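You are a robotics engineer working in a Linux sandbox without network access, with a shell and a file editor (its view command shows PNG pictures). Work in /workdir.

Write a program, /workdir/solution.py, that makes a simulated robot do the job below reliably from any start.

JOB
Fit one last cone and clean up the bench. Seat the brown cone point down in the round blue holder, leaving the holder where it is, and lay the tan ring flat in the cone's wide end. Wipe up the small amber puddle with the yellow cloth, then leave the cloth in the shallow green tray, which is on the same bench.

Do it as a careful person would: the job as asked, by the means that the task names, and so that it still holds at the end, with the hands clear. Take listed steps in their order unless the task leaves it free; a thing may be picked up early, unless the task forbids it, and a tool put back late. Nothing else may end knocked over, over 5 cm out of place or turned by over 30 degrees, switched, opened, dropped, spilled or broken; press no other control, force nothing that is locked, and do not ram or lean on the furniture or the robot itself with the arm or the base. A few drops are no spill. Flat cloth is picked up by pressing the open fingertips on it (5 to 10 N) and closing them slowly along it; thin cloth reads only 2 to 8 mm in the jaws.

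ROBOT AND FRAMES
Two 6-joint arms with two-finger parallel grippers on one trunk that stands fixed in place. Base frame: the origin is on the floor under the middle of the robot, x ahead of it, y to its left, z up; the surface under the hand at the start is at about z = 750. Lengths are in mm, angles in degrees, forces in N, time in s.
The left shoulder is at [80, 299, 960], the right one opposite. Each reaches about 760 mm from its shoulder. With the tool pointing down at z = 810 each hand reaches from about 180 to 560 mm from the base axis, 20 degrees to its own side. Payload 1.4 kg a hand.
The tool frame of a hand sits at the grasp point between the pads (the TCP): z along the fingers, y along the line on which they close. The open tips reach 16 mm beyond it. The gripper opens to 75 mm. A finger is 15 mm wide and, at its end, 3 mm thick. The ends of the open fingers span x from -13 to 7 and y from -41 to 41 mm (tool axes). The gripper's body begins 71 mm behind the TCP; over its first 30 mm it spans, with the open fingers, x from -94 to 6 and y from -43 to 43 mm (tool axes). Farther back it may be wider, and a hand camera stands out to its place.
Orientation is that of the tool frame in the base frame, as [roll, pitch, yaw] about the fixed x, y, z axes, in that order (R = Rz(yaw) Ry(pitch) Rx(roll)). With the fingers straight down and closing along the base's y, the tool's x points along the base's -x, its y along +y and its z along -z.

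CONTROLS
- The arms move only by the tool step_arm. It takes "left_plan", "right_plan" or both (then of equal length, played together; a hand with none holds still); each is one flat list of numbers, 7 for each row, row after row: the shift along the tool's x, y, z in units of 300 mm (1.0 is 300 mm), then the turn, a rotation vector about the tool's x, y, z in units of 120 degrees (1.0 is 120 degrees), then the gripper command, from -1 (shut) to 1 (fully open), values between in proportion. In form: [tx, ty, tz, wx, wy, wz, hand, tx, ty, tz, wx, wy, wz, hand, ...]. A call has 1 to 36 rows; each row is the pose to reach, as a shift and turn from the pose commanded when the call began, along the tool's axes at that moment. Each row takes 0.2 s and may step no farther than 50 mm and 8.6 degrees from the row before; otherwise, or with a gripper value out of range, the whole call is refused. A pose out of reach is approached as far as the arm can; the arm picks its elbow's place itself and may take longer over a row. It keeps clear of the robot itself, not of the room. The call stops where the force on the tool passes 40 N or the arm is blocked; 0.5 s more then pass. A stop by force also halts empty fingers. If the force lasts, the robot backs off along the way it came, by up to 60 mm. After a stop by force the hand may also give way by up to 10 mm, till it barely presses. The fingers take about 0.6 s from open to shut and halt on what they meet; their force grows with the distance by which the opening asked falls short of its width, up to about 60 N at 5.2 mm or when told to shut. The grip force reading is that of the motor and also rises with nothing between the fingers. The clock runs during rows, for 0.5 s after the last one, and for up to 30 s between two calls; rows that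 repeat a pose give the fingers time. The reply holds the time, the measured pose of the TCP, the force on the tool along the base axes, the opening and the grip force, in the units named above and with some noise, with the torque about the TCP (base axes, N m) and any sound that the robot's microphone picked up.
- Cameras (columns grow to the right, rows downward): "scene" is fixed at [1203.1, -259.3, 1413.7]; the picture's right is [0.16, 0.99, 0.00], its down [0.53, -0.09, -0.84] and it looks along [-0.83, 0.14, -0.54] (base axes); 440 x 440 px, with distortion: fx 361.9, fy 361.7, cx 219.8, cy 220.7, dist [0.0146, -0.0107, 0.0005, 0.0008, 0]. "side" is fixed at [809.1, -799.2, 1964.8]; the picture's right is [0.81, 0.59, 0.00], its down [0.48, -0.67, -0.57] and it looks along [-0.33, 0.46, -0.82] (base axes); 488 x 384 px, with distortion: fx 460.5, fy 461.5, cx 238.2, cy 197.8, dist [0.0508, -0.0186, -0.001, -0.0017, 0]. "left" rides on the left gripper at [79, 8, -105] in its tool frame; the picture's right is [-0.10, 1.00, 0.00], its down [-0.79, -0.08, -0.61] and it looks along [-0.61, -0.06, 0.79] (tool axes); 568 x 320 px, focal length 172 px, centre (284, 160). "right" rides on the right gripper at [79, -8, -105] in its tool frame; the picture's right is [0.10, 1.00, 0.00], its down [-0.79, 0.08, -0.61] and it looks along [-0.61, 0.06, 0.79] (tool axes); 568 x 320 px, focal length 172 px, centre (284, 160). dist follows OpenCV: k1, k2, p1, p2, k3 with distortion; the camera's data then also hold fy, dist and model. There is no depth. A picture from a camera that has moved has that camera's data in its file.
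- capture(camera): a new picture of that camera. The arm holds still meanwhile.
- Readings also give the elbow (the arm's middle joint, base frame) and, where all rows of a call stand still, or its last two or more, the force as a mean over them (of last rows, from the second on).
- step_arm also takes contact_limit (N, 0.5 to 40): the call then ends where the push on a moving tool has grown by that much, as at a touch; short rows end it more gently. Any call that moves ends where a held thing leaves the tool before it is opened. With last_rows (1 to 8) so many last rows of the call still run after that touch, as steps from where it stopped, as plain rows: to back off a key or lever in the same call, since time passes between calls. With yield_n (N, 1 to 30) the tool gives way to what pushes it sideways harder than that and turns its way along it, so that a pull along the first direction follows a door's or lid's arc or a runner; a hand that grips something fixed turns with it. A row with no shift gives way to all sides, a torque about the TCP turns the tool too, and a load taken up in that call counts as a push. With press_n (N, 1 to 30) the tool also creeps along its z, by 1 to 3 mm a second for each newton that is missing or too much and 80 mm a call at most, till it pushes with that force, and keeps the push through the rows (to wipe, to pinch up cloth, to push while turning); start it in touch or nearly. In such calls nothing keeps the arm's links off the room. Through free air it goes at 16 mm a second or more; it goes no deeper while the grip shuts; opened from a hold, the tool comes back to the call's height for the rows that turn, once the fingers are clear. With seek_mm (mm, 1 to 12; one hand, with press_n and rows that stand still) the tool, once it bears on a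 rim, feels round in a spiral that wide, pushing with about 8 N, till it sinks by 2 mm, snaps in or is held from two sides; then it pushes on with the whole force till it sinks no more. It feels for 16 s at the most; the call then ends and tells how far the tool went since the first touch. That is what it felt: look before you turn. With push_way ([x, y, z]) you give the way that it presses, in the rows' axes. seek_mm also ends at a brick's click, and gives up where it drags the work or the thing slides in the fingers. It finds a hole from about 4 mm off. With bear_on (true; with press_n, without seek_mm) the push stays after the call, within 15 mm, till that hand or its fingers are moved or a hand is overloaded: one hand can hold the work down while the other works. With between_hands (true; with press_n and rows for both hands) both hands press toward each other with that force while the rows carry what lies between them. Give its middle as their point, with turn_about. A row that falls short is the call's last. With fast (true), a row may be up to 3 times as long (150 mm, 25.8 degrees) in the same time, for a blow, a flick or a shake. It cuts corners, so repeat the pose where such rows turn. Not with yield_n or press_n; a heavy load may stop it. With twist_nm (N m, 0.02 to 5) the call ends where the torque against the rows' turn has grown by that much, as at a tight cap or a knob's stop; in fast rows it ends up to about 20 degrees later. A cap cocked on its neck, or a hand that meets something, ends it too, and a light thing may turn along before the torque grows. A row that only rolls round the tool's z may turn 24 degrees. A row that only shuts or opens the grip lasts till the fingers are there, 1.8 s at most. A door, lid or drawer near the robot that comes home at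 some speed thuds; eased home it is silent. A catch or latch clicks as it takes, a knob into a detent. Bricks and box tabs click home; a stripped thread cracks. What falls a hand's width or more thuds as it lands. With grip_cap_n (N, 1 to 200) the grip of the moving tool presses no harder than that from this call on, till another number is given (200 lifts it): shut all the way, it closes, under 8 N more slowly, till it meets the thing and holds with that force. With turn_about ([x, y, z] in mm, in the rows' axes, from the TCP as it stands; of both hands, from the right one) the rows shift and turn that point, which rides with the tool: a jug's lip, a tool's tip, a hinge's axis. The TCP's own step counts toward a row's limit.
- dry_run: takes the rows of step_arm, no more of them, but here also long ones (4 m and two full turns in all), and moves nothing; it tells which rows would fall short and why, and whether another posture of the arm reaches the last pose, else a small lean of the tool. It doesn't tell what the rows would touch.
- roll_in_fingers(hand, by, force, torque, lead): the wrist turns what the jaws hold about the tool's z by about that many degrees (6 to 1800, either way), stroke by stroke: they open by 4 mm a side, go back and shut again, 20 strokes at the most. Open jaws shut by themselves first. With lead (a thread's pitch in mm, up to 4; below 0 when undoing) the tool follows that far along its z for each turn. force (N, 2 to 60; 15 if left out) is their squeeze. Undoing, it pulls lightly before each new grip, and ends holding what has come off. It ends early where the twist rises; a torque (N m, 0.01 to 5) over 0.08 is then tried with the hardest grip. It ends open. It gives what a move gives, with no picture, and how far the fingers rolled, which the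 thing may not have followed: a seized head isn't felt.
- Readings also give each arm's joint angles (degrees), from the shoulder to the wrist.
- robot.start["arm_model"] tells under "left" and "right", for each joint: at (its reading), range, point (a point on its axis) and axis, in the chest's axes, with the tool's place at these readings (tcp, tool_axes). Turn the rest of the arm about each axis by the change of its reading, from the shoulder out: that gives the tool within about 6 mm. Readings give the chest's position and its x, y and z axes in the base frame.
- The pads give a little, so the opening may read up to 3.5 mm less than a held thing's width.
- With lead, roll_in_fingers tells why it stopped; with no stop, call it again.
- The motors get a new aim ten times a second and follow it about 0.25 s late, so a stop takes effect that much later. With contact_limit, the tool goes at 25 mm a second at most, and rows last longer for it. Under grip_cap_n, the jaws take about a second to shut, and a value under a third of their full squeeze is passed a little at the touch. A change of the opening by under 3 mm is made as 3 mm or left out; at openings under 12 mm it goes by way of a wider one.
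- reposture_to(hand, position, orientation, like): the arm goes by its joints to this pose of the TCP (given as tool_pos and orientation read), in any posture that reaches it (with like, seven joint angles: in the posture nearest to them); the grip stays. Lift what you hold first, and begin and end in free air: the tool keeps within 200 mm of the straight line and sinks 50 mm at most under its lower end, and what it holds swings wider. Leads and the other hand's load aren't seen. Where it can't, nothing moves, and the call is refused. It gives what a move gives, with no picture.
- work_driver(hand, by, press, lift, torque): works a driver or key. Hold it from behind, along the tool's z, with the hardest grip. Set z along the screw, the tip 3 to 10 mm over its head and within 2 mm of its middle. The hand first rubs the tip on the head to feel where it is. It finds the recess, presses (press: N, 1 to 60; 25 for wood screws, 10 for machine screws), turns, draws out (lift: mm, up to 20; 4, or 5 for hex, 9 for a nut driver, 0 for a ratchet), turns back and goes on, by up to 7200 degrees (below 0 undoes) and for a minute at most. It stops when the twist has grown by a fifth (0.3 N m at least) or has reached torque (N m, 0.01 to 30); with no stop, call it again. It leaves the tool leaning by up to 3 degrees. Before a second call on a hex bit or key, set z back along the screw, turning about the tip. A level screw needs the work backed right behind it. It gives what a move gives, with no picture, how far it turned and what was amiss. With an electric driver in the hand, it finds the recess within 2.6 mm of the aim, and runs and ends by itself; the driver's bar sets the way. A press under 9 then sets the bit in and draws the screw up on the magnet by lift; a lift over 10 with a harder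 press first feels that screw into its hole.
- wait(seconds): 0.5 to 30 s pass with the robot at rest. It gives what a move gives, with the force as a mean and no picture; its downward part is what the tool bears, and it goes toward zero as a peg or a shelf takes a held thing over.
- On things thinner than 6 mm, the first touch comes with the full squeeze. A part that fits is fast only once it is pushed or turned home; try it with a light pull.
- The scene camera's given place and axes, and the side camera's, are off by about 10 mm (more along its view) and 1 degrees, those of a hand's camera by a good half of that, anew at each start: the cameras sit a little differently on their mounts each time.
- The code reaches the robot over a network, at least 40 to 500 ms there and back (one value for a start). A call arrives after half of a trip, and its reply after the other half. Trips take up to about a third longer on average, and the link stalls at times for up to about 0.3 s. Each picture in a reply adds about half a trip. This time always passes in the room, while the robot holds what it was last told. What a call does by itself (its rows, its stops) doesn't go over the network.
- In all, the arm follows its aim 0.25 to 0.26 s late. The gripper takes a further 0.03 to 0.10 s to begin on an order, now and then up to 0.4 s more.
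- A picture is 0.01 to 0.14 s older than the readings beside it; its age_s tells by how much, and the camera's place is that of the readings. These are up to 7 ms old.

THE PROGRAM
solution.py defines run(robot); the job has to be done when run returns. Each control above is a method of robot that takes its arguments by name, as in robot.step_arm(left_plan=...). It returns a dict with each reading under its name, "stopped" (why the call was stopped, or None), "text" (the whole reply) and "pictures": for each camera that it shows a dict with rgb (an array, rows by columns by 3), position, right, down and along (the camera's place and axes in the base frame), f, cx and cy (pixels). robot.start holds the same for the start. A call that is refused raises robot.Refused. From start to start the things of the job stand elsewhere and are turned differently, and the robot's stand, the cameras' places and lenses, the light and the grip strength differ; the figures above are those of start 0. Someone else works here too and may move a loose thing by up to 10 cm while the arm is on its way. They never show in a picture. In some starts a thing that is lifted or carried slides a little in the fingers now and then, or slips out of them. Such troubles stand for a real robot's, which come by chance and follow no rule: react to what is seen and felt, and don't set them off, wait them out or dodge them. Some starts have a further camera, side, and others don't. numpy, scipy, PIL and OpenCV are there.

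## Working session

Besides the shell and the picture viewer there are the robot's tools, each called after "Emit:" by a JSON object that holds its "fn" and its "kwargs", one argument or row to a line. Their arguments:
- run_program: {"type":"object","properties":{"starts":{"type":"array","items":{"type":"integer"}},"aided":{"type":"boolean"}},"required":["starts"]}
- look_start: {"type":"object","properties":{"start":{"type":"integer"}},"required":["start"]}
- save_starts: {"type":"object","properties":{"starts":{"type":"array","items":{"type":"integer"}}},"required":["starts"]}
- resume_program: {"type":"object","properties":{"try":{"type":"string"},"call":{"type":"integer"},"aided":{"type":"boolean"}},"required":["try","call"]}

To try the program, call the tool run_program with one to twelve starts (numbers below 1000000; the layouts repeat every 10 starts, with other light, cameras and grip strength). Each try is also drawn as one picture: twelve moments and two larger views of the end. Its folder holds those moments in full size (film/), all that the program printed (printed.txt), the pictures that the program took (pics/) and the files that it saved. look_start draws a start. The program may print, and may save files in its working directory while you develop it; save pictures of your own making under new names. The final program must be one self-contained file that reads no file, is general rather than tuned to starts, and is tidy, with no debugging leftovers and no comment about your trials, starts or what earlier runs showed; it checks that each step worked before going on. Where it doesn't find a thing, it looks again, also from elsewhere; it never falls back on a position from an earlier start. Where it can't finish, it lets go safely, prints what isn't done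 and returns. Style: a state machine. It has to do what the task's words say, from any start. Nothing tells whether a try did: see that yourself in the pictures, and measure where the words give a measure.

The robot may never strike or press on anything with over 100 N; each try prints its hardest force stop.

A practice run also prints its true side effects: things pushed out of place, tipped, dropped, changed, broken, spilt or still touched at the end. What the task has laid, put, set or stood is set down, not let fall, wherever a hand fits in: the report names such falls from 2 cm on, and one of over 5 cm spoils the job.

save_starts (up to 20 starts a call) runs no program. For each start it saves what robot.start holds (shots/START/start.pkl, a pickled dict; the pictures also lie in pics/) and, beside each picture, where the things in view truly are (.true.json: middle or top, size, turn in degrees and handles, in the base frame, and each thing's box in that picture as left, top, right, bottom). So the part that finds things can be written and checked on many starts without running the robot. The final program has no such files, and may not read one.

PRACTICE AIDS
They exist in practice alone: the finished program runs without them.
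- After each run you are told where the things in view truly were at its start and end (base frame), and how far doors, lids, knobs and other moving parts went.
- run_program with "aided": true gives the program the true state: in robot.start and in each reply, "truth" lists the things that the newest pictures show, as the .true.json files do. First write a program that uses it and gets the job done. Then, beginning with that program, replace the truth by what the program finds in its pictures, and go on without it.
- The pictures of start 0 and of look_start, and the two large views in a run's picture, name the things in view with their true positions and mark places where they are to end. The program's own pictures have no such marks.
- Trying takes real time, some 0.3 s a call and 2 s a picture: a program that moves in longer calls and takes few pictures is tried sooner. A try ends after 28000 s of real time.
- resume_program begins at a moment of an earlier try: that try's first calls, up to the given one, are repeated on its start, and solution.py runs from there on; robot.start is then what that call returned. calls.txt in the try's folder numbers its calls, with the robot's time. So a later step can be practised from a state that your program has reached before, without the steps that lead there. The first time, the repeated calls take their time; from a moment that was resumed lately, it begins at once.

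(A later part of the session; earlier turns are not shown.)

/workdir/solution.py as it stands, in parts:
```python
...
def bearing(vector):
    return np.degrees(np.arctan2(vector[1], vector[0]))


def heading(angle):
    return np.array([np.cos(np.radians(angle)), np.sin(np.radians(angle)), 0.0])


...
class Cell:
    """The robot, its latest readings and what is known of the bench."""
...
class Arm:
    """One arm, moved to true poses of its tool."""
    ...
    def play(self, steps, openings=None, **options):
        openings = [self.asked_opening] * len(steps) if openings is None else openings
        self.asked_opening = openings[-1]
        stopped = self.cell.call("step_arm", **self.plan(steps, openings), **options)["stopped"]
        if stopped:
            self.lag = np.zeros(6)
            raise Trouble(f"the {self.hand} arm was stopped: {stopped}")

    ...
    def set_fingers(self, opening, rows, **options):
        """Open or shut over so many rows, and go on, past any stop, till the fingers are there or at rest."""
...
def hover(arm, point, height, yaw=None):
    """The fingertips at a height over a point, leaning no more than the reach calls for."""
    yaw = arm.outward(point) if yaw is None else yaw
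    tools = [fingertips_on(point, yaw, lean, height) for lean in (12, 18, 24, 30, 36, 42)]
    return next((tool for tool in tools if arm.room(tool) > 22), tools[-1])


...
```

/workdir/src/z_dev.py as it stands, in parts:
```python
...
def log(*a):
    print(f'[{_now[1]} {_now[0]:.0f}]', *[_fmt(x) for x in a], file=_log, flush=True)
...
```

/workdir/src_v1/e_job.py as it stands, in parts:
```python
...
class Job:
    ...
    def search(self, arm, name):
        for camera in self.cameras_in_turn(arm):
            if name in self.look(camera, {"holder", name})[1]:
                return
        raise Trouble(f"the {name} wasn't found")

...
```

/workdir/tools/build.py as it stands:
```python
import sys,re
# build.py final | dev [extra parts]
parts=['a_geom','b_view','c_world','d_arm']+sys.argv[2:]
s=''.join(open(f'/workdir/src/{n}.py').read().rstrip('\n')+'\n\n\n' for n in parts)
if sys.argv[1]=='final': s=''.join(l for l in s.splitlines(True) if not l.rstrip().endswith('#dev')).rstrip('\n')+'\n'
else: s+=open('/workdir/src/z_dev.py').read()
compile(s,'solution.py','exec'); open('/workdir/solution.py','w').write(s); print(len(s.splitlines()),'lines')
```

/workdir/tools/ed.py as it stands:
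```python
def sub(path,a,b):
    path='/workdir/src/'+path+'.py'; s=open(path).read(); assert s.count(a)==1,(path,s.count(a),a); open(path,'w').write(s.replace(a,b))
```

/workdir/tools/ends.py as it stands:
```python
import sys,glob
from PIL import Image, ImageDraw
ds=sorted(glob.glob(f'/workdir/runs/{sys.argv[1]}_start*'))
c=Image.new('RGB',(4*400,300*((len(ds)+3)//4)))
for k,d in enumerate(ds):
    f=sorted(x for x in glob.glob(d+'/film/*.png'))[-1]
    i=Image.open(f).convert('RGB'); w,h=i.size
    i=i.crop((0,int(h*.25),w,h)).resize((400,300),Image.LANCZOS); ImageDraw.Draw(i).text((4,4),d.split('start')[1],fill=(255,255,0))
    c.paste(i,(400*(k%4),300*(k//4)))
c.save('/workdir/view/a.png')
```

```bash
cd /workdir && grep -H -A5 "left the tool" runs/029*/log.txt | cut -c1-200; echo ---; grep -h "TROUBLE\|thud" runs/029*/log.txt | cut -c1-160; echo ---; grep " fingers " runs/029_start70711/log.txt | cut -c1-120; echo ---; for s in 318 338; do grep -n "STATE\|cloth [0-9]\|pinch" runs/029_start$s/log.txt | sed -n '14,60p' | cut -c1-150; echo; done; python3 tools/ends.py 029
```

```text
---
---
[9 19] fingers left 0 32.2 -> 11.5 19.3 F [0.2 -0.3 2.3]
[10 20] fingers left 0 11.5 -> 11.5 18.6 F [0.4 -0.7 1.8]
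[27 48] fingers left 32 11.3 -> 32.2 0 F [0.1 -0.9 1.1]
[40 70] fingers left 45 74.8 -> 56.8 15 F [-1.4 0.1 1.7]
[41 70] fingers left 45 56.8 -> 56.8 15.4 F [-1.2 -0.1 0.9]
[51 89] fingers left 75 56.8 -> 75 0 F [-0.3 0.5 1.2]
[67 125] fingers left 0 60 -> 2.1 60 F [-3.7 1.3 9.7]
[68 126] fingers left 0 2.1 -> 2.1 60 F [-2.6 2.2 10.6]
[72 140] fingers left 60 2.1 -> 60 0.1 F [-2.5 3.0 1.1]
[87 178] fingers right 0 60 -> 6.7 8.3 F [-3.3 -3.2 8.9]
[88 180] fingers right 0 6.7 -> 6.7 8.6 F [-4.1 -3.3 9.7]
[103 217] fingers right 60 3 -> 60 0 F [-0.7 -0.4 1.1]
---
81:[57 95] STATE take_cloth
84:[62 102] cloth 40012 [659.9 48.4]
86:[62 102] pinch left [598.0 108.0] 22 0 middle [659.9 48.4]
98:[73 133] STATE drag_cloth
103:[77 143] STATE next_step
104:[77 143] STATE take_cloth
108:[83 150] cloth 29104 [479.6 102.1]
110:[83 150] pinch left [426.0 112.0] 10 0 middle [479.6 102.1]
121:[93 177] STATE drag_cloth
126:[97 185] STATE next_step
127:[97 185] STATE take_cloth
131:[103 193] cloth 21632 [473.4 97.0]
133:[104 193] pinch right [474.0 96.0] 22 0 middle [473.4 97.0]
145:[115 221] STATE next_step
146:[115 221] STATE wipe
148:[117 234] STATE check_wipe
153:[122 240] STATE next_step
154:[122 240] STATE stow_cloth
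160:[130 263] STATE check_cloth
165:[133 267] STATE confirm
166:[133 267] STATE check_ring
170:[135 270] STATE next_step
171:[135 270] STATE withdraw

75:[54 89] STATE take_cloth
78:[59 95] cloth 40168 [656.9 46.8]
80:[59 95] pinch left [596.0 106.0] 22 0 middle [656.9 46.8]
91:[69 129] STATE drag_cloth
96:[73 140] STATE next_step
97:[73 140] STATE take_cloth
101:[79 147] cloth 31880 [471.1 101.7]
103:[79 147] pinch left [410.0 110.0] 10 0 middle [471.1 101.7]
114:[89 177] STATE drag_cloth
119:[93 184] STATE next_step
120:[93 184] STATE take_cloth
124:[99 192] cloth 25164 [470.5 94.6]
126:[100 192] pinch right [470.0 94.0] 22 0 middle [470.5 94.6]
137:[110 219] STATE next_step
138:[110 219] STATE wipe
140:[112 231] STATE check_wipe
145:[117 237] STATE next_step
146:[117 237] STATE stow_cloth
152:[125 264] STATE check_cloth
157:[128 267] STATE confirm
158:[128 267] STATE check_ring
162:[130 270] STATE next_step
163:[130 270] STATE withdraw
```

View /workdir/view/a.png

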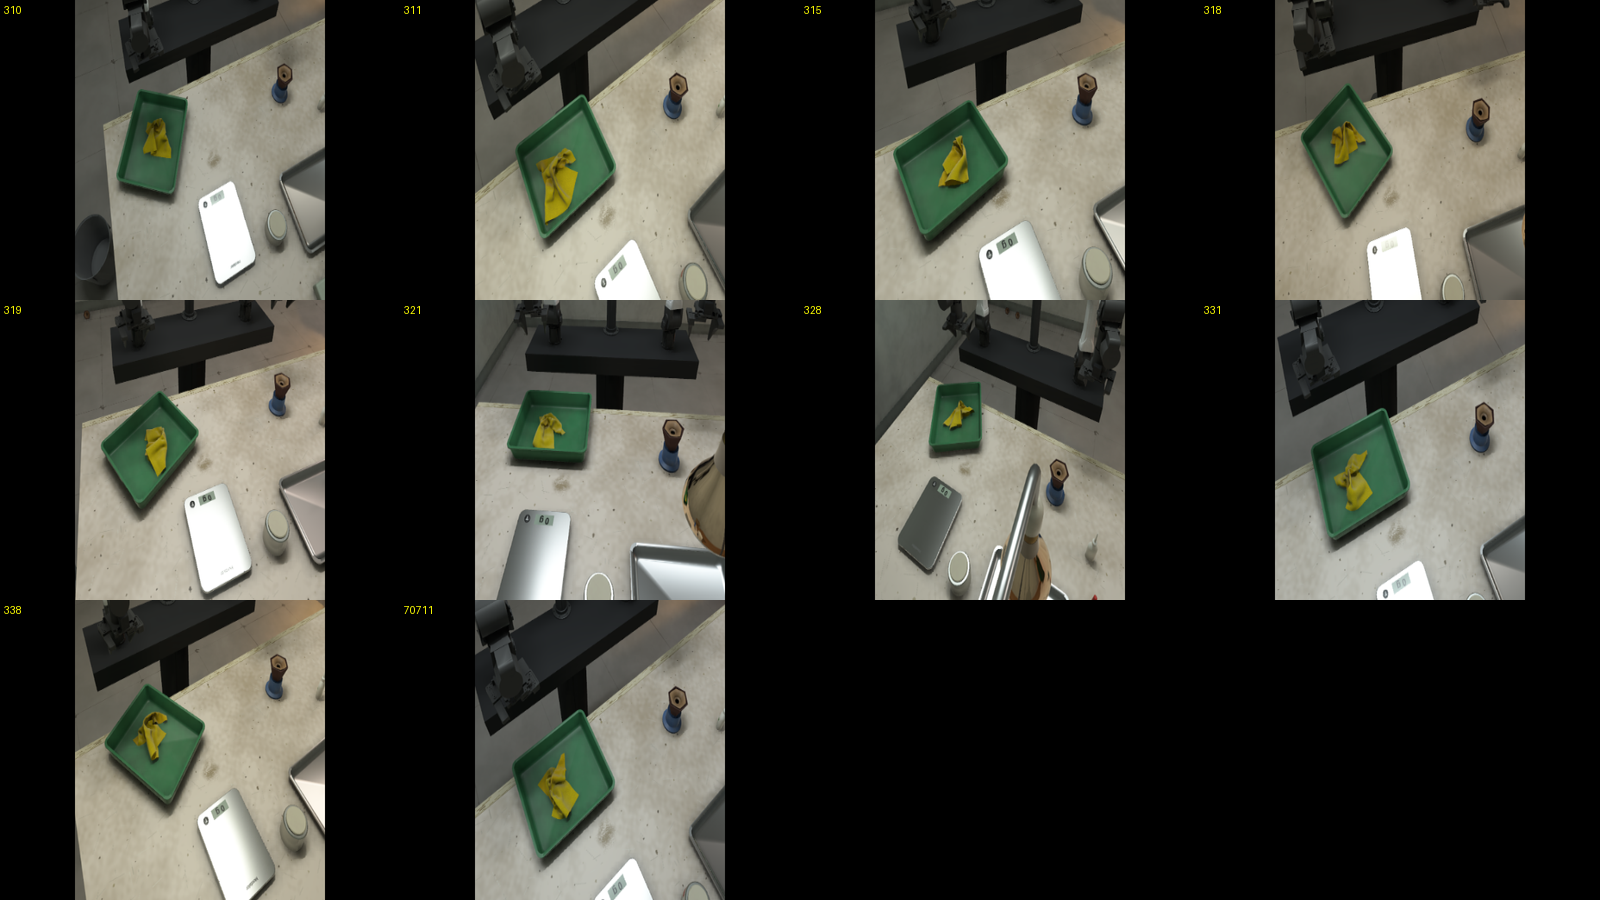

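```bash
cd /workdir && python3 tools/build.py final e_job && cat >> solution.py <<'E'


def run(robot):
    cell = Cell.__new__(Cell); cell.robot, cell.reading = robot, dict(robot.start)
    arm = Arm.__new__(Arm); arm.cell, arm.hand, arm.asked_opening, arm.lag = cell, "right", 60.0, np.zeros(6)
    call = cell.call
    def noisy(control, **k):
        r = call(control, **k); print(control, r.get("stopped"), r.get("right_gripper_width"), r.get("right_gripper_force"), r.get("right_tool_pos"), r.get("right_ft_force")); return r
    cell.call = noisy
    cell.reading["right_gripper_width"] = 60.0
    arm.set_fingers(0, 8, grip_cap_n=200)
    arm.play([np.array([0, 0, -5.0 * k, 0, 0, 0]) for k in range(1, 5)])
    arm.play([np.array([0, 0, -15.0 * k, 0, 0, 0]) for k in range(1, 9)])
E
for f in runs/0{1[5-9],2[0-9]}_start*8/log.txt; do echo $f $(grep -h "puddle \[" $f | head -1 | cut -c1-60) $(grep -h " pinch " $f | sed 's/.*pinch//' | tr '\n' ';'); done 2>/dev/null | cut -c1-330
```

```text
1691 lines
runs/015_start108/log.txt [0 0] puddle [435.5 95.6] left [592.0 106.0] 22 0 middle [651.7 46.8]; right [468.0 90.0] 22 0 middle [468.4 89.6];
runs/017_start128/log.txt [0 0] puddle [444.3 96.6] left [600.0 108.0] 22 0 middle [661.2 46.3]; left [408.0 114.0] 10 0 middle [476.0 105.4]; right [476.0 86.0] 22 0 middle [475.6 85.3];
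runs/019_start4008/log.txt [0 0] puddle [438.1 103.3]
runs/021_start17008/log.txt [0 0] puddle [442.9 96.9]
runs/024_start18008/log.txt [0 0] puddle [440.0 90.4] left [596.0 102.0] 22 0 middle [658.8 41.8]; right [472.0 88.0] 22 0 middle [472.9 87.7]; left [402.0 -70.0] 34 -20 middle [457.0 -66.7]; left [402.0 -70.0] 39 -20 middle [457.3 -66.2]; right [468.0 94.0] 22 0 middle [467.2 94.1];
runs/025_start138/log.txt [0 0] puddle [441.4 95.9] left [598.0 112.0] 22 0 middle [659.1 52.4]; right [472.0 94.0] 22 0 middle [472.1 93.0];
runs/026_start9068/log.txt [0 0] puddle [438.6 100.5] left [596.0 80.0] 22 0 middle [656.5 19.8]; right [454.0 104.0] 22 0 middle [453.3 104.1]; right [436.0 68.0] 16 0 middle [435.8 67.8];
runs/029_start318/log.txt [0 0] puddle [443.5 101.8] left [598.0 108.0] 22 0 middle [659.9 48.4]; left [426.0 112.0] 10 0 middle [479.6 102.1]; right [474.0 96.0] 22 0 middle [473.4 97.0];
runs/029_start328/log.txt [0 0] puddle [438.3 100.4] left [594.0 110.0] 22 0 middle [655.2 48.6]; right [466.0 100.0] 22 0 middle [465.9 100.1];
runs/029_start338/log.txt [0 0] puddle [441.7 98.7] left [596.0 106.0] 22 0 middle [656.9 46.8]; left [410.0 110.0] 10 0 middle [471.1 101.7]; right [470.0 94.0] 22 0 middle [470.5 94.6];
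```

Emit:
{"fn": "resume_program", "kwargs": {
  "try": "028_start70711",
  "call": 85,
  "aided": false
}}

```text
start 70711: the program ran to its end; ended at 180 s after 5 calls; force stops 0; side effects: wiping cloth is still touched; picture: runs/030_start70711/film.png
truly, at the start (base frame, mm): brown cone middle [351.0, 191.0, 799.0], turned 154.0 degrees; blue cone holder top [500.0, 240.0, 755.0], turned -90.0 degrees; tan ring middle [448.0, 342.0, 758.0], turned -174.0 degrees; yellow wiping cloth middle [658.0, 0.0, 751.0], its own corners [[553.0, 98.0, 751.0], [557.0, -99.0, 751.0], [756.0, -95.0, 751.0], [751.0, 102.0, 752.0]], 100% lying open; green packing tray middle [413.0, -237.0, 775.0], turned 0.0 degrees; cone holder middle [500.0, 240.0, 776.0], turned -90.0 degrees; glue bottle middle [620.0, 400.0, 804.0], turned -80.0 degrees
truly, at the end (base frame, mm): brown cone middle [500.0, 240.0, 804.0], turned 150.0 degrees; blue cone holder top [500.0, 240.0, 755.0], turned -90.0 degrees; tan ring middle [500.0, 239.0, 846.0], turned -150.0 degrees; yellow wiping cloth middle [450.0, 33.0, 845.0], its own corners [[406.0, 64.0, 775.0], [450.0, -11.0, 787.0], [489.0, 47.0, 786.0], [467.0, 82.0, 803.0]], 21% lying open; green packing tray middle [413.0, -237.0, 775.0], turned 0.0 degrees; cone holder middle [500.0, 240.0, 776.0], turned -90.0 degrees; bench scale tare button middle [714.0, -255.0, 769.0], slid to -0.0 (shut 0.0, open 2.0); glue bottle middle [620.0, 400.0, 804.0], turned -80.0 degrees; bench scale middle [800.0, -200.0, 759.0], turned -90.0 degrees; acetone pad tin middle [870.0, -15.0, 780.0], turned -90.0 degrees
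truly, parts that move: bench scale tare button slides from 0 (shut) to 2 (open) mm: -0 at the start, -0 to -0 on the way, -0 at the end
step_arm stopped in row 7 (right hand): the held thing left the tool; the commanded pose is now the measured one 6.7 0.2 [473.6, 58.0, 772.5] [0.7, 1.8, 0.8]
step_arm None 3.5 60.5 [473.9, 58.0, 772.3] [3.7, 3.2, -0.1]
step_arm None 3.5 60.0 [473.9, 57.9, 772.3] [4.4, 3.7, 0.9]
step_arm None 3.5 60.1 [467.0, 52.8, 780.2] [1.4, 0.5, -0.5]
step_arm None 3.5 59.9 [441.8, 29.8, 893.7] [-6.0, -6.0, -3.1]
```

```bash
cd /workdir && python3 - <<'E'
import glob,re,numpy as np
for f in sorted(glob.glob('runs/02[59]_start*/log.txt')):
    t=open(f).read()
    m=re.search(r'puddle \[(\S+) (\S+)\]',t)
    if not m: continue
    pud=np.array(m.groups(),float)
    P=[(h,np.array([a,b],float),l,np.array([c,d],float)) for h,a,b,l,c,d in re.findall(r'pinch (\w+) \[(\S+) (\S+)\] (\d+) \S+ middle \[(\S+) (\S+)\]',t)]
    out=[]
    for (h,p,l,mid),(h2,p2,l2,mid2) in zip(P,P[1:]):
        tr=np.linalg.norm(p-mid); d=(pud-mid)/np.linalg.norm(pud-mid); goal=pud+0.6*tr*d
        out.append(f"{h} trail {tr:.0f} goal {goal.round()} -> trail {np.linalg.norm(mid2-goal):.0f} off {(mid2-pud).round()} next {h2} {l2}")
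    print(f[5:-8],pud.round(),' | '.join(out) or ('direct '+P[0][0]+P[0][2]))
E
```

```text
025_start130 [395.  97.] left trail 87 goal [344. 108.] -> trail 80 off [29. 10.] next right 22
025_start131 [434.  53.] left trail 86 goal [384.  65.] -> trail 85 off [33. -4.] next right 16
025_start132 [386.  99.] left trail 87 goal [335. 110.] -> trail 80 off [28.  0.] next right 16
025_start133 [333.  90.] left trail 85 goal [283. 101.] -> trail 80 off [ 26. -16.] next right 10
025_start134 [394.  -3.] right trail 83 goal [346.   8.] -> trail 79 off [30.  4.] next right 10
025_start135 [440.   5.] right trail 84 goal [391.  17.] -> trail 60 off [11.  3.] next right 16
025_start136 [387.  -1.] right trail 85 goal [337.  10.] -> trail 82 off [ 28. -17.] next right 10
025_start137 [387.   3.] right trail 82 goal [339.  14.] -> trail 82 off [ 30. -14.] next right 10
025_start138 [441.  96.] left trail 85 goal [391. 106.] -> trail 82 off [31. -3.] next right 22
025_start139 [394.  95.] left trail 86 goal [343. 106.] -> trail 84 off [32. -2.] next right 16
029_start310 [393. 103.] left trail 86 goal [342. 115.] -> trail 86 off [34. -0.] next right 22
029_start311 [437.  49.] left trail 87 goal [387.  60.] -> trail 81 off [30.  8.] next right 16
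029_start315 [441.   1.] right trail 84 goal [392.  12.] -> trail 70 off [20. 18.] next right 16
029_start318 [444. 102.] left trail 86 goal [393. 114.] -> trail 87 off [36.  0.] next left 10 | left trail 55 goal [411. 102.] -> trail 63 off [30. -5.] next right 22
029_start319 [389.  99.] left trail 86 goal [339. 110.] -> trail 81 off [31.  6.] next right 16
029_start321 [433.  53.] left trail 86 goal [383.  65.] -> trail 82 off [30. -2.] next right 16
029_start328 [438. 100.] left trail 87 goal [388. 112.] -> trail 79 off [28. -0.] next right 22
029_start331 [447.  51.] left trail 85 goal [397.  62.] -> trail 81 off [29. -3.] next right 16
029_start338 [442.  99.] left trail 85 goal [392. 111.] -> trail 79 off [29.  3.] next left 10 | left trail 62 goal [405.  95.] -> trail 66 off [29. -4.] next right 22
029_start70711 [445.  47.] left trail 86 goal [394.  60.] -> trail 86 off [34.  0.] next right 16
```

```bash
cd /workdir && python3 - <<'E'
import sys
sys.path.insert(0,'/workdir/tools')
from ed import sub
sub('e_job','''        goal = hover(arm, place + 0.6 * trail * heading(bearing(place - self.cloth_middle))[:2], 20)
''','''        x, y = place + trail * heading(bearing(place - self.cloth_middle))[:2]
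        goal = hover(arm, (max(x, NEAREST_DRAG), y), 20)
''')
sub('e_job','''Load = namedtuple(''','''# The cloth is dragged no nearer to the robot than this.
NEAREST_DRAG = 300.0
Load = namedtuple(''')
E
python3 tools/build.py dev e_job; sed -n '/def drag_cloth/,/def wipe/p' solution.py
```

```text
1752 lines
    def drag_cloth(self):
        """Draw the cloth by its edge to where the right hand can take it by its middle."""
        arm = self.load.arm
        place = (400, 30) if self.puddle is None else self.puddle
        trail = norm(arm.pose[:2, 3] - self.cloth_middle)
        x, y = place + trail * heading(bearing(place - self.cloth_middle))[:2]
        goal = hover(arm, (max(x, NEAREST_DRAG), y), 20)
        self.bring(goal, (12, 3))
        self.bring(shift(z=-12) @ goal, SLOW)
        self.let_go(2)
        arm.move(shift(z=40) @ goal, STEADY)
        return self.next_step

    def wipe(self):
```

Emit:
{"fn": "run_program", "kwargs": {
  "starts": [400,401,402,403,404,405,406,407,408,409,318,338],
  "aided": false
}}

```text
start 400: the program ran to its end; ended at 175 s after 100 calls; force stops 0; side effects: none; picture: runs/031_start400/film.png
truly, at the start (base frame, mm): brown cone middle [334.0, 251.0, 799.0], turned -32.0 degrees; blue cone holder top [450.0, 290.0, 755.0], turned -90.0 degrees; tan ring middle [324.0, 383.0, 758.0], turned 141.0 degrees; yellow wiping cloth middle [608.0, 50.0, 751.0], its own corners [[503.0, 148.0, 751.0], [507.0, -49.0, 751.0], [706.0, -45.0, 751.0], [701.0, 152.0, 752.0]], 100% lying open; green packing tray middle [404.0, -357.0, 775.0], turned 60.0 degrees; cone holder middle [450.0, 290.0, 776.0], turned -90.0 degrees
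truly, at the end (base frame, mm): brown cone middle [451.0, 291.0, 804.0], turned -29.0 degrees; blue cone holder top [451.0, 291.0, 755.0], turned -89.0 degrees; tan ring middle [451.0, 291.0, 845.0], turned 91.0 degrees; yellow wiping cloth middle [377.0, -329.0, 764.0], its own corners [[334.0, -277.0, 763.0], [333.0, -398.0, 757.0], [452.0, -394.0, 755.0], [442.0, -267.0, 756.0]], 36% lying open; green packing tray middle [404.0, -357.0, 775.0], turned 60.0 degrees; cone holder middle [451.0, 291.0, 776.0], turned -89.0 degrees; glue bottle middle [570.0, 450.0, 804.0], turned -80.0 degrees
truly, parts that move: bench scale tare button slides from 0 (shut) to 2 (open) mm: -0 at the start, -0 to -0 on the way, -0 at the end
The job is done.

start 401: the program ran to its end; ended at 194 s after 117 calls; force stops 0; side effects: none; picture: runs/031_start401/film.png
truly, at the start (base frame, mm): brown cone middle [351.0, 191.0, 799.0], turned 154.0 degrees; blue cone holder top [500.0, 240.0, 755.0], turned -90.0 degrees; tan ring middle [448.0, 342.0, 758.0], turned -174.0 degrees; yellow wiping cloth middle [658.0, 0.0, 751.0], its own corners [[553.0, 98.0, 751.0], [557.0, -99.0, 751.0], [756.0, -95.0, 751.0], [751.0, 102.0, 752.0]], 100% lying open; green packing tray middle [413.0, -237.0, 775.0], turned 0.0 degrees; cone holder middle [500.0, 240.0, 776.0], turned -90.0 degrees
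truly, at the end (base frame, mm): brown cone middle [499.0, 239.0, 804.0], turned 152.0 degrees; blue cone holder top [499.0, 239.0, 755.0], turned -88.0 degrees; tan ring middle [498.0, 238.0, 846.0], turned 152.0 degrees; yellow wiping cloth middle [423.0, -266.0, 765.0], its own corners [[402.0, -195.0, 756.0], [386.0, -281.0, 759.0], [490.0, -314.0, 759.0], [464.0, -216.0, 758.0]], 33% lying open; green packing tray middle [413.0, -237.0, 775.0], turned 0.0 degrees; cone holder middle [499.0, 239.0, 776.0], turned -88.0 degrees; glue bottle middle [620.0, 400.0, 804.0], turned -80.0 degrees
truly, parts that move: bench scale tare button slides from 0 (shut) to 2 (open) mm: -0 at the start, -0 to -0 on the way, -0 at the end
The job is done.

start 402: the program ran to its end; ended at 185 s after 108 calls; force stops 0; side effects: none; picture: runs/031_start402/film.png
truly, at the start (base frame, mm): brown cone middle [354.0, 215.0, 799.0], turned 0.0 degrees; blue cone holder top [450.0, 290.0, 755.0], turned -90.0 degrees; tan ring middle [354.0, 403.0, 758.0], turned 1.0 degrees; yellow wiping cloth middle [608.0, 50.0, 751.0], its own corners [[503.0, 148.0, 751.0], [507.0, -49.0, 751.0], [706.0, -45.0, 751.0], [701.0, 152.0, 752.0]], 100% lying open; green packing tray middle [406.0, -289.0, 775.0], turned 99.0 degrees; cone holder middle [450.0, 290.0, 776.0], turned -90.0 degrees; glue bottle middle [570.0, 450.0, 804.0], turned -80.0 degrees; glue bottle cap middle [710.0, 455.0, 845.0], turned -100.0 degrees; glue bottle middle [710.0, 455.0, 804.0], turned -100.0 degrees
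truly, at the end (base frame, mm): brown cone middle [450.0, 290.0, 804.0], turned 30.0 degrees; blue cone holder top [450.0, 290.0, 755.0], turned -90.0 degrees; tan ring middle [450.0, 290.0, 845.0], turned -30.0 degrees; yellow wiping cloth middle [380.0, -280.0, 765.0], its own corners [[435.0, -212.0, 764.0], [377.0, -336.0, 755.0], [426.0, -262.0, 755.0], [446.0, -272.0, 756.0]], 24% lying open; green packing tray middle [406.0, -289.0, 775.0], turned 99.0 degrees; cone holder middle [450.0, 290.0, 776.0], turned -90.0 degrees; glue bottle middle [570.0, 450.0, 804.0], turned -80.0 degrees
truly, parts that move: bench scale tare button slides from 0 (shut) to 2 (open) mm: -0 at the start, -0 to -0 on the way, -0 at the end
The job is done.

start 403: the program ran to its end; ended at 207 s after 103 calls; force stops 0; side effects: none; picture: runs/031_start403/film.png
truly, at the start (base frame, mm): brown cone middle [260.0, 190.0, 799.0], turned -90.0 degrees; blue cone holder top [400.0, 290.0, 755.0], turned -90.0 degrees; tan ring middle [300.0, 379.0, 758.0], turned 39.0 degrees; yellow wiping cloth middle [558.0, 50.0, 751.0], its own corners [[453.0, 148.0, 751.0], [457.0, -49.0, 751.0], [656.0, -45.0, 751.0], [651.0, 152.0, 752.0]], 100% lying open; green packing tray middle [372.0, -301.0, 775.0], turned 29.0 degrees; cone holder middle [400.0, 290.0, 776.0], turned -90.0 degrees; glue bottle middle [520.0, 450.0, 804.0], turned -80.0 degrees; glue bottle cap middle [660.0, 455.0, 845.0], turned -100.0 degrees; bench scale tare button middle [614.0, -205.0, 769.0], slid to -0.0 (shut 0.0, open 2.0)
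truly, at the end (base frame, mm): brown cone middle [400.0, 290.0, 804.0], turned -30.0 degrees; blue cone holder top [400.0, 290.0, 755.0], turned -90.0 degrees; tan ring middle [400.0, 289.0, 845.0], turned -30.0 degrees; yellow wiping cloth middle [364.0, -286.0, 765.0], its own corners [[374.0, -305.0, 760.0], [302.0, -327.0, 756.0], [414.0, -334.0, 760.0], [455.0, -298.0, 757.0]], 30% lying open; green packing tray middle [372.0, -301.0, 775.0], turned 29.0 degrees; cone holder middle [400.0, 290.0, 776.0], turned -90.0 degrees; glue bottle middle [520.0, 450.0, 804.0], turned -80.0 degrees; bench scale tare button middle [614.0, -205.0, 769.0], slid to -0.0 (shut 0.0, open 2.0); glue bottle cap middle [660.0, 455.0, 845.0], turned -100.0 degrees
truly, parts that move: bench scale tare button slides from 0 (shut) to 2 (open) mm: -0 at the start, -0 to -0 on the way, -0 at the end
The job is done.

start 404: the program ran to its end; ended at 176 s after 97 calls; force stops 0; side effects: none; picture: runs/031_start404/film.png
truly, at the start (base frame, mm): brown cone middle [329.0, 122.0, 799.0], turned 6.0 degrees; blue cone holder top [450.0, 190.0, 755.0], turned -90.0 degrees; tan ring middle [335.0, 227.0, 758.0], turned -113.0 degrees; yellow wiping cloth middle [608.0, -50.0, 751.0], its own corners [[503.0, 48.0, 751.0], [507.0, -149.0, 751.0], [706.0, -145.0, 751.0], [701.0, 52.0, 752.0]], 100% lying open; green packing tray middle [385.0, -405.0, 775.0], turned 84.0 degrees; cone holder middle [450.0, 190.0, 776.0], turned -90.0 degrees; glue bottle middle [570.0, 350.0, 804.0], turned -80.0 degrees
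truly, at the end (base frame, mm): brown cone middle [450.0, 190.0, 804.0], turned 30.0 degrees; blue cone holder top [450.0, 190.0, 755.0], turned -90.0 degrees; tan ring middle [451.0, 190.0, 845.0], turned 150.0 degrees; yellow wiping cloth middle [357.0, -390.0, 765.0], its own corners [[433.0, -408.0, 760.0], [362.0, -293.0, 756.0], [314.0, -421.0, 755.0], [411.0, -407.0, 761.0]], 31% lying open; green packing tray middle [385.0, -405.0, 775.0], turned 84.0 degrees; cone holder middle [450.0, 190.0, 776.0], turned -90.0 degrees; glue bottle middle [570.0, 350.0, 804.0], turned -80.0 degrees
truly, parts that move: bench scale tare button slides from 0 (shut) to 2 (open) mm: -0 at the start, -0 to -0 on the way, -0 at the end
The job is done.

start 405: the program ran to its end; ended at 232 s after 108 calls; force stops 0; side effects: none; picture: runs/031_start405/film.png
truly, at the start (base frame, mm): brown cone middle [379.0, 177.0, 799.0], turned -106.0 degrees; blue cone holder top [500.0, 190.0, 755.0], turned -90.0 degrees; tan ring middle [430.0, 336.0, 758.0], turned -58.0 degrees; yellow wiping cloth middle [658.0, -50.0, 751.0], its own corners [[553.0, 48.0, 751.0], [557.0, -149.0, 751.0], [756.0, -145.0, 751.0], [751.0, 52.0, 752.0]], 100% lying open; green packing tray middle [468.0, -343.0, 775.0], turned 11.0 degrees; cone holder middle [500.0, 190.0, 776.0], turned -90.0 degrees; glue bottle middle [620.0, 350.0, 804.0], turned -80.0 degrees
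truly, at the end (base frame, mm): brown cone middle [500.0, 190.0, 804.0], turned -90.0 degrees; blue cone holder top [500.0, 190.0, 755.0], turned -90.0 degrees; tan ring middle [499.0, 189.0, 845.0], turned -90.0 degrees; yellow wiping cloth middle [465.0, -302.0, 764.0], its own corners [[540.0, -345.0, 755.0], [394.0, -315.0, 757.0], [488.0, -329.0, 775.0], [553.0, -316.0, 757.0]], 30% lying open; green packing tray middle [468.0, -343.0, 775.0], turned 11.0 degrees; cone holder middle [500.0, 190.0, 776.0], turned -90.0 degrees; glue bottle middle [620.0, 350.0, 804.0], turned -80.0 degrees
truly, parts that move: bench scale tare button slides from 0 (shut) to 2 (open) mm: -0 at the start, -0 to -0 on the way, -0 at the end
The job is done.

start 406: the program ran to its end; ended at 207 s after 109 calls; force stops 0; side effects: none; picture: runs/031_start406/film.png
truly, at the start (base frame, mm): brown cone middle [334.0, 109.0, 799.0], turned -73.0 degrees; blue cone holder top [450.0, 190.0, 755.0], turned -90.0 degrees; tan ring middle [392.0, 303.0, 758.0], turned 39.0 degrees; yellow wiping cloth middle [608.0, -50.0, 751.0], its own corners [[503.0, 48.0, 751.0], [507.0, -149.0, 751.0], [706.0, -145.0, 751.0], [701.0, 52.0, 752.0]], 100% lying open; green packing tray middle [383.0, -397.0, 775.0], turned 6.0 degrees; cone holder middle [450.0, 190.0, 776.0], turned -90.0 degrees; glue bottle middle [570.0, 350.0, 804.0], turned -80.0 degrees; glue bottle cap middle [710.0, 355.0, 845.0], turned -100.0 degrees
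truly, at the end (base frame, mm): brown cone middle [450.0, 190.0, 804.0], turned -90.0 degrees; blue cone holder top [450.0, 190.0, 755.0], turned -90.0 degrees; tan ring middle [450.0, 190.0, 845.0], turned -30.0 degrees; yellow wiping cloth middle [390.0, -354.0, 768.0], its own corners [[449.0, -351.0, 756.0], [348.0, -306.0, 755.0], [345.0, -379.0, 764.0], [395.0, -433.0, 756.0]], 21% lying open; green packing tray middle [383.0, -397.0, 775.0], turned 6.0 degrees; cone holder middle [450.0, 190.0, 776.0], turned -90.0 degrees; glue bottle middle [570.0, 350.0, 804.0], turned -80.0 degrees
truly, parts that move: bench scale tare button slides from 0 (shut) to 2 (open) mm: -0 at the start, -0 to -0 on the way, -0 at the end
The job is done.

start 407: the program ran to its end; ended at 182 s after 100 calls; force stops 0; side effects: none; picture: runs/031_start407/film.png
truly, at the start (base frame, mm): brown cone middle [331.0, 116.0, 799.0], turned -161.0 degrees; blue cone holder top [450.0, 190.0, 755.0], turned -90.0 degrees; tan ring middle [355.0, 244.0, 758.0], turned 157.0 degrees; yellow wiping cloth middle [608.0, -50.0, 751.0], its own corners [[503.0, 48.0, 751.0], [507.0, -149.0, 751.0], [706.0, -145.0, 751.0], [701.0, 52.0, 752.0]], 100% lying open; green packing tray middle [389.0, -353.0, 775.0], turned 36.0 degrees; cone holder middle [450.0, 190.0, 776.0], turned -90.0 degrees; glue bottle middle [570.0, 350.0, 804.0], turned -80.0 degrees
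truly, at the end (base frame, mm): brown cone middle [450.0, 190.0, 804.0], turned -150.0 degrees; blue cone holder top [450.0, 190.0, 755.0], turned -90.0 degrees; tan ring middle [450.0, 191.0, 845.0], turned 150.0 degrees; yellow wiping cloth middle [374.0, -310.0, 764.0], its own corners [[417.0, -302.0, 763.0], [327.0, -313.0, 755.0], [343.0, -348.0, 755.0], [411.0, -395.0, 756.0]], 25% lying open; green packing tray middle [389.0, -353.0, 775.0], turned 36.0 degrees; cone holder middle [450.0, 190.0, 776.0], turned -90.0 degrees; glue bottle middle [570.0, 350.0, 804.0], turned -80.0 degrees
truly, parts that move: bench scale tare button slides from 0 (shut) to 2 (open) mm: -0 at the start, -0 to -0 on the way, -0 at the end
The job is done.

start 408: the program ran to its end; ended at 186 s after 110 calls; force stops 0; side effects: none; picture: runs/031_start408/film.png
truly, at the start (base frame, mm): brown cone middle [360.0, 190.0, 799.0], turned -90.0 degrees; blue cone holder top [500.0, 290.0, 755.0], turned -90.0 degrees; tan ring middle [413.0, 417.0, 758.0], turned 49.0 degrees; yellow wiping cloth middle [658.0, 50.0, 751.0], its own corners [[553.0, 148.0, 751.0], [557.0, -49.0, 751.0], [756.0, -45.0, 751.0], [751.0, 152.0, 752.0]], 100% lying open; green packing tray middle [433.0, -268.0, 775.0], turned 120.0 degrees; cone holder middle [500.0, 290.0, 776.0], turned -90.0 degrees; glue bottle middle [620.0, 450.0, 804.0], turned -80.0 degrees
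truly, at the end (base frame, mm): brown cone middle [500.0, 290.0, 804.0], turned -90.0 degrees; blue cone holder top [500.0, 290.0, 755.0], turned -90.0 degrees; tan ring middle [500.0, 290.0, 845.0], turned 30.0 degrees; yellow wiping cloth middle [415.0, -276.0, 764.0], its own corners [[440.0, -214.0, 761.0], [387.0, -305.0, 757.0], [481.0, -300.0, 760.0], [476.0, -264.0, 757.0]], 26% lying open; green packing tray middle [433.0, -268.0, 775.0], turned 120.0 degrees; cone holder middle [500.0, 290.0, 776.0], turned -90.0 degrees; glue bottle middle [620.0, 450.0, 804.0], turned -80.0 degrees
truly, parts that move: bench scale tare button slides from 0 (shut) to 2 (open) mm: -0 at the start, -0 to -0 on the way, -0 at the end
The job is done.

start 409: the program ran to its end; ended at 193 s after 108 calls; force stops 0; side effects: none; picture: runs/031_start409/film.png
truly, at the start (base frame, mm): brown cone middle [340.0, 226.0, 799.0], turned -119.0 degrees; blue cone holder top [450.0, 290.0, 755.0], turned -90.0 degrees; tan ring middle [328.0, 368.0, 758.0], turned 137.0 degrees; yellow wiping cloth middle [608.0, 50.0, 751.0], its own corners [[503.0, 148.0, 751.0], [507.0, -49.0, 751.0], [706.0, -45.0, 751.0], [701.0, 152.0, 752.0]], 100% lying open; green packing tray middle [445.0, -311.0, 775.0], turned -151.0 degrees; cone holder middle [450.0, 290.0, 776.0], turned -90.0 degrees; glue bottle middle [570.0, 450.0, 804.0], turned -80.0 degrees; glue bottle cap middle [710.0, 455.0, 845.0], turned -100.0 degrees
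truly, at the end (base frame, mm): brown cone middle [450.0, 290.0, 804.0], turned -90.0 degrees; blue cone holder top [450.0, 290.0, 755.0], turned -90.0 degrees; tan ring middle [450.0, 290.0, 845.0], turned 90.0 degrees; yellow wiping cloth middle [433.0, -281.0, 762.0], its own corners [[383.0, -270.0, 759.0], [443.0, -347.0, 755.0], [486.0, -344.0, 755.0], [510.0, -255.0, 755.0]], 34% lying open; green packing tray middle [445.0, -311.0, 775.0], turned -151.0 degrees; cone holder middle [450.0, 290.0, 776.0], turned -90.0 degrees; glue bottle middle [570.0, 450.0, 804.0], turned -80.0 degrees
truly, parts that move: bench scale tare button slides from 0 (shut) to 2 (open) mm: -0 at the start, -0 to -0 on the way, -0 at the end
The job is done.

start 318: the program ran to its end; ended at 231 s after 110 calls; force stops 0; side effects: none; picture: runs/031_start318/film.png
truly, at the start (base frame, mm): brown cone middle [360.0, 190.0, 799.0], turned -90.0 degrees; blue cone holder top [500.0, 290.0, 755.0], turned -90.0 degrees; tan ring middle [413.0, 417.0, 758.0], turned 49.0 degrees; yellow wiping cloth middle [658.0, 50.0, 751.0], its own corners [[553.0, 148.0, 751.0], [557.0, -49.0, 751.0], [756.0, -45.0, 751.0], [751.0, 152.0, 752.0]], 100% lying open; green packing tray middle [433.0, -268.0, 775.0], turned 120.0 degrees; cone holder middle [500.0, 290.0, 776.0], turned -90.0 degrees; glue bottle middle [620.0, 450.0, 804.0], turned -80.0 degrees
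truly, at the end (base frame, mm): brown cone middle [501.0, 290.0, 804.0], turned -89.0 degrees; blue cone holder top [501.0, 290.0, 755.0], turned -89.0 degrees; tan ring middle [501.0, 290.0, 845.0], turned 31.0 degrees; yellow wiping cloth middle [407.0, -274.0, 765.0], its own corners [[434.0, -256.0, 755.0], [394.0, -285.0, 755.0], [465.0, -354.0, 758.0], [472.0, -247.0, 757.0]], 30% lying open; green packing tray middle [433.0, -268.0, 775.0], turned 120.0 degrees; cone holder middle [501.0, 290.0, 776.0], turned -89.0 degrees; glue bottle middle [620.0, 450.0, 804.0], turned -80.0 degrees
truly, parts that move: bench scale tare button slides from 0 (shut) to 2 (open) mm: -0 at the start, -0 to -0 on the way, -0 at the end
The job is done.

start 338: the program ran to its end; ended at 214 s after 106 calls; force stops 0; side effects: none; picture: runs/031_start338/film.png
truly, at the start (base frame, mm): brown cone middle [360.0, 190.0, 799.0], turned -90.0 degrees; blue cone holder top [500.0, 290.0, 755.0], turned -90.0 degrees; tan ring middle [413.0, 417.0, 758.0], turned 49.0 degrees; yellow wiping cloth middle [658.0, 50.0, 751.0], its own corners [[553.0, 148.0, 751.0], [557.0, -49.0, 751.0], [756.0, -45.0, 751.0], [751.0, 152.0, 752.0]], 100% lying open; green packing tray middle [433.0, -268.0, 775.0], turned 120.0 degrees; cone holder middle [500.0, 290.0, 776.0], turned -90.0 degrees; glue bottle middle [620.0, 450.0, 804.0], turned -80.0 degrees
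truly, at the end (base frame, mm): brown cone middle [501.0, 290.0, 804.0], turned -89.0 degrees; blue cone holder top [501.0, 290.0, 755.0], turned -89.0 degrees; tan ring middle [501.0, 290.0, 845.0], turned 31.0 degrees; yellow wiping cloth middle [405.0, -272.0, 764.0], its own corners [[412.0, -201.0, 756.0], [368.0, -326.0, 755.0], [466.0, -291.0, 758.0], [476.0, -233.0, 761.0]], 34% lying open; green packing tray middle [433.0, -268.0, 775.0], turned 120.0 degrees; cone holder middle [501.0, 290.0, 776.0], turned -89.0 degrees; glue bottle middle [620.0, 450.0, 804.0], turned -80.0 degrees
truly, parts that move: bench scale tare button slides from 0 (shut) to 2 (open) mm: -0 at the start, -0 to -0 on the way, -0 at the end
The job is done.
```

```bash
cd /workdir && grep -H "TROUBLE\|thud\|left the tool\|approached as far" runs/031*/log.txt | cut -c1-200; for f in runs/031*/log.txt; do echo ${f:9:9} $(grep -h "puddle \[" $f | head -1 | cut -c6-40) $(grep -h " pinch " $f | sed 's/.*pinch//' | tr '\n' ';'); done; python3 tools/ends.py 031; python3 tools/build.py final e_job; awk 'length>120' solution.py | wc -l; grep -n -i -E "truth|\.true|[^.]log\(|[^_.a-z]open\(|pickle|#dev|debug" solution.py; md5sum solution.py
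```

```text
start318/ puddle [443.5 101.8] left [598.0 108.0] 22 0 middle [659.7 48.1]; right [444.0 120.0] 22 0 middle [444.2 119.9];
start338/ puddle [441.2 98.8] left [594.0 108.0] 22 0 middle [656.3 47.0]; right [438.0 118.0] 22 0 middle [437.1 117.9];
start400/ puddle [393.4 93.5] left [548.0 104.0] 16 0 middle [609.7 42.9]; right [392.0 102.0] 16 0 middle [392.7 101.4];
start401/ puddle [441.1 48.8] left [598.0 58.0] 28 0 middle [658.7 -2.8]; right [438.0 58.0] 16 0 middle [438.9 58.6];
start402/ puddle [391.4 94.9] left [550.0 110.0] 16 0 middle [610.2 47.2]; right [388.0 98.0] 16 0 middle [387.6 97.8];
start403/ puddle [334.5 96.5] left [490.0 106.0] 10 0 middle [551.9 46.2]; right [384.0 102.0] 16 0 middle [383.2 101.1];
start404/ puddle [399.3 -1.6] right [560.0 -112.0] 16 0 middle [618.3 -52.3]; right [398.0 -4.0] 10 0 middle [397.4 -4.2];
start405/ puddle [441.3 14.3] right [598.0 -110.0] 28 -40 middle [658.2 -46.4]; right [426.0 42.0] 16 0 middle [426.5 41.3];
start406/ puddle [387.9 -0.9] right [546.0 -112.0] 16 0 middle [604.6 -51.3]; right [384.0 6.0] 10 0 middle [383.5 6.9];
start407/ puddle [387.3 -8.8] right [546.0 -120.0] 10 0 middle [605.2 -60.3]; right [384.0 4.0] 10 0 middle [384.9 4.7];
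start408/ puddle [443.5 95.5] left [598.0 104.0] 22 0 middle [659.4 44.5]; right [446.0 110.0] 22 0 middle [446.0 111.0];
start409/ puddle [391.0 98.8] left [546.0 108.0] 16 0 middle [607.8 47.5]; right [384.0 104.0] 16 0 middle [383.8 103.1];
1694 lines
0
203:# Hue range and least strength, in the plane of log(R/G) and log(G/B) measured from the bench.
13e353692277be3d28c97b1d81b99ef8  solution.py
```

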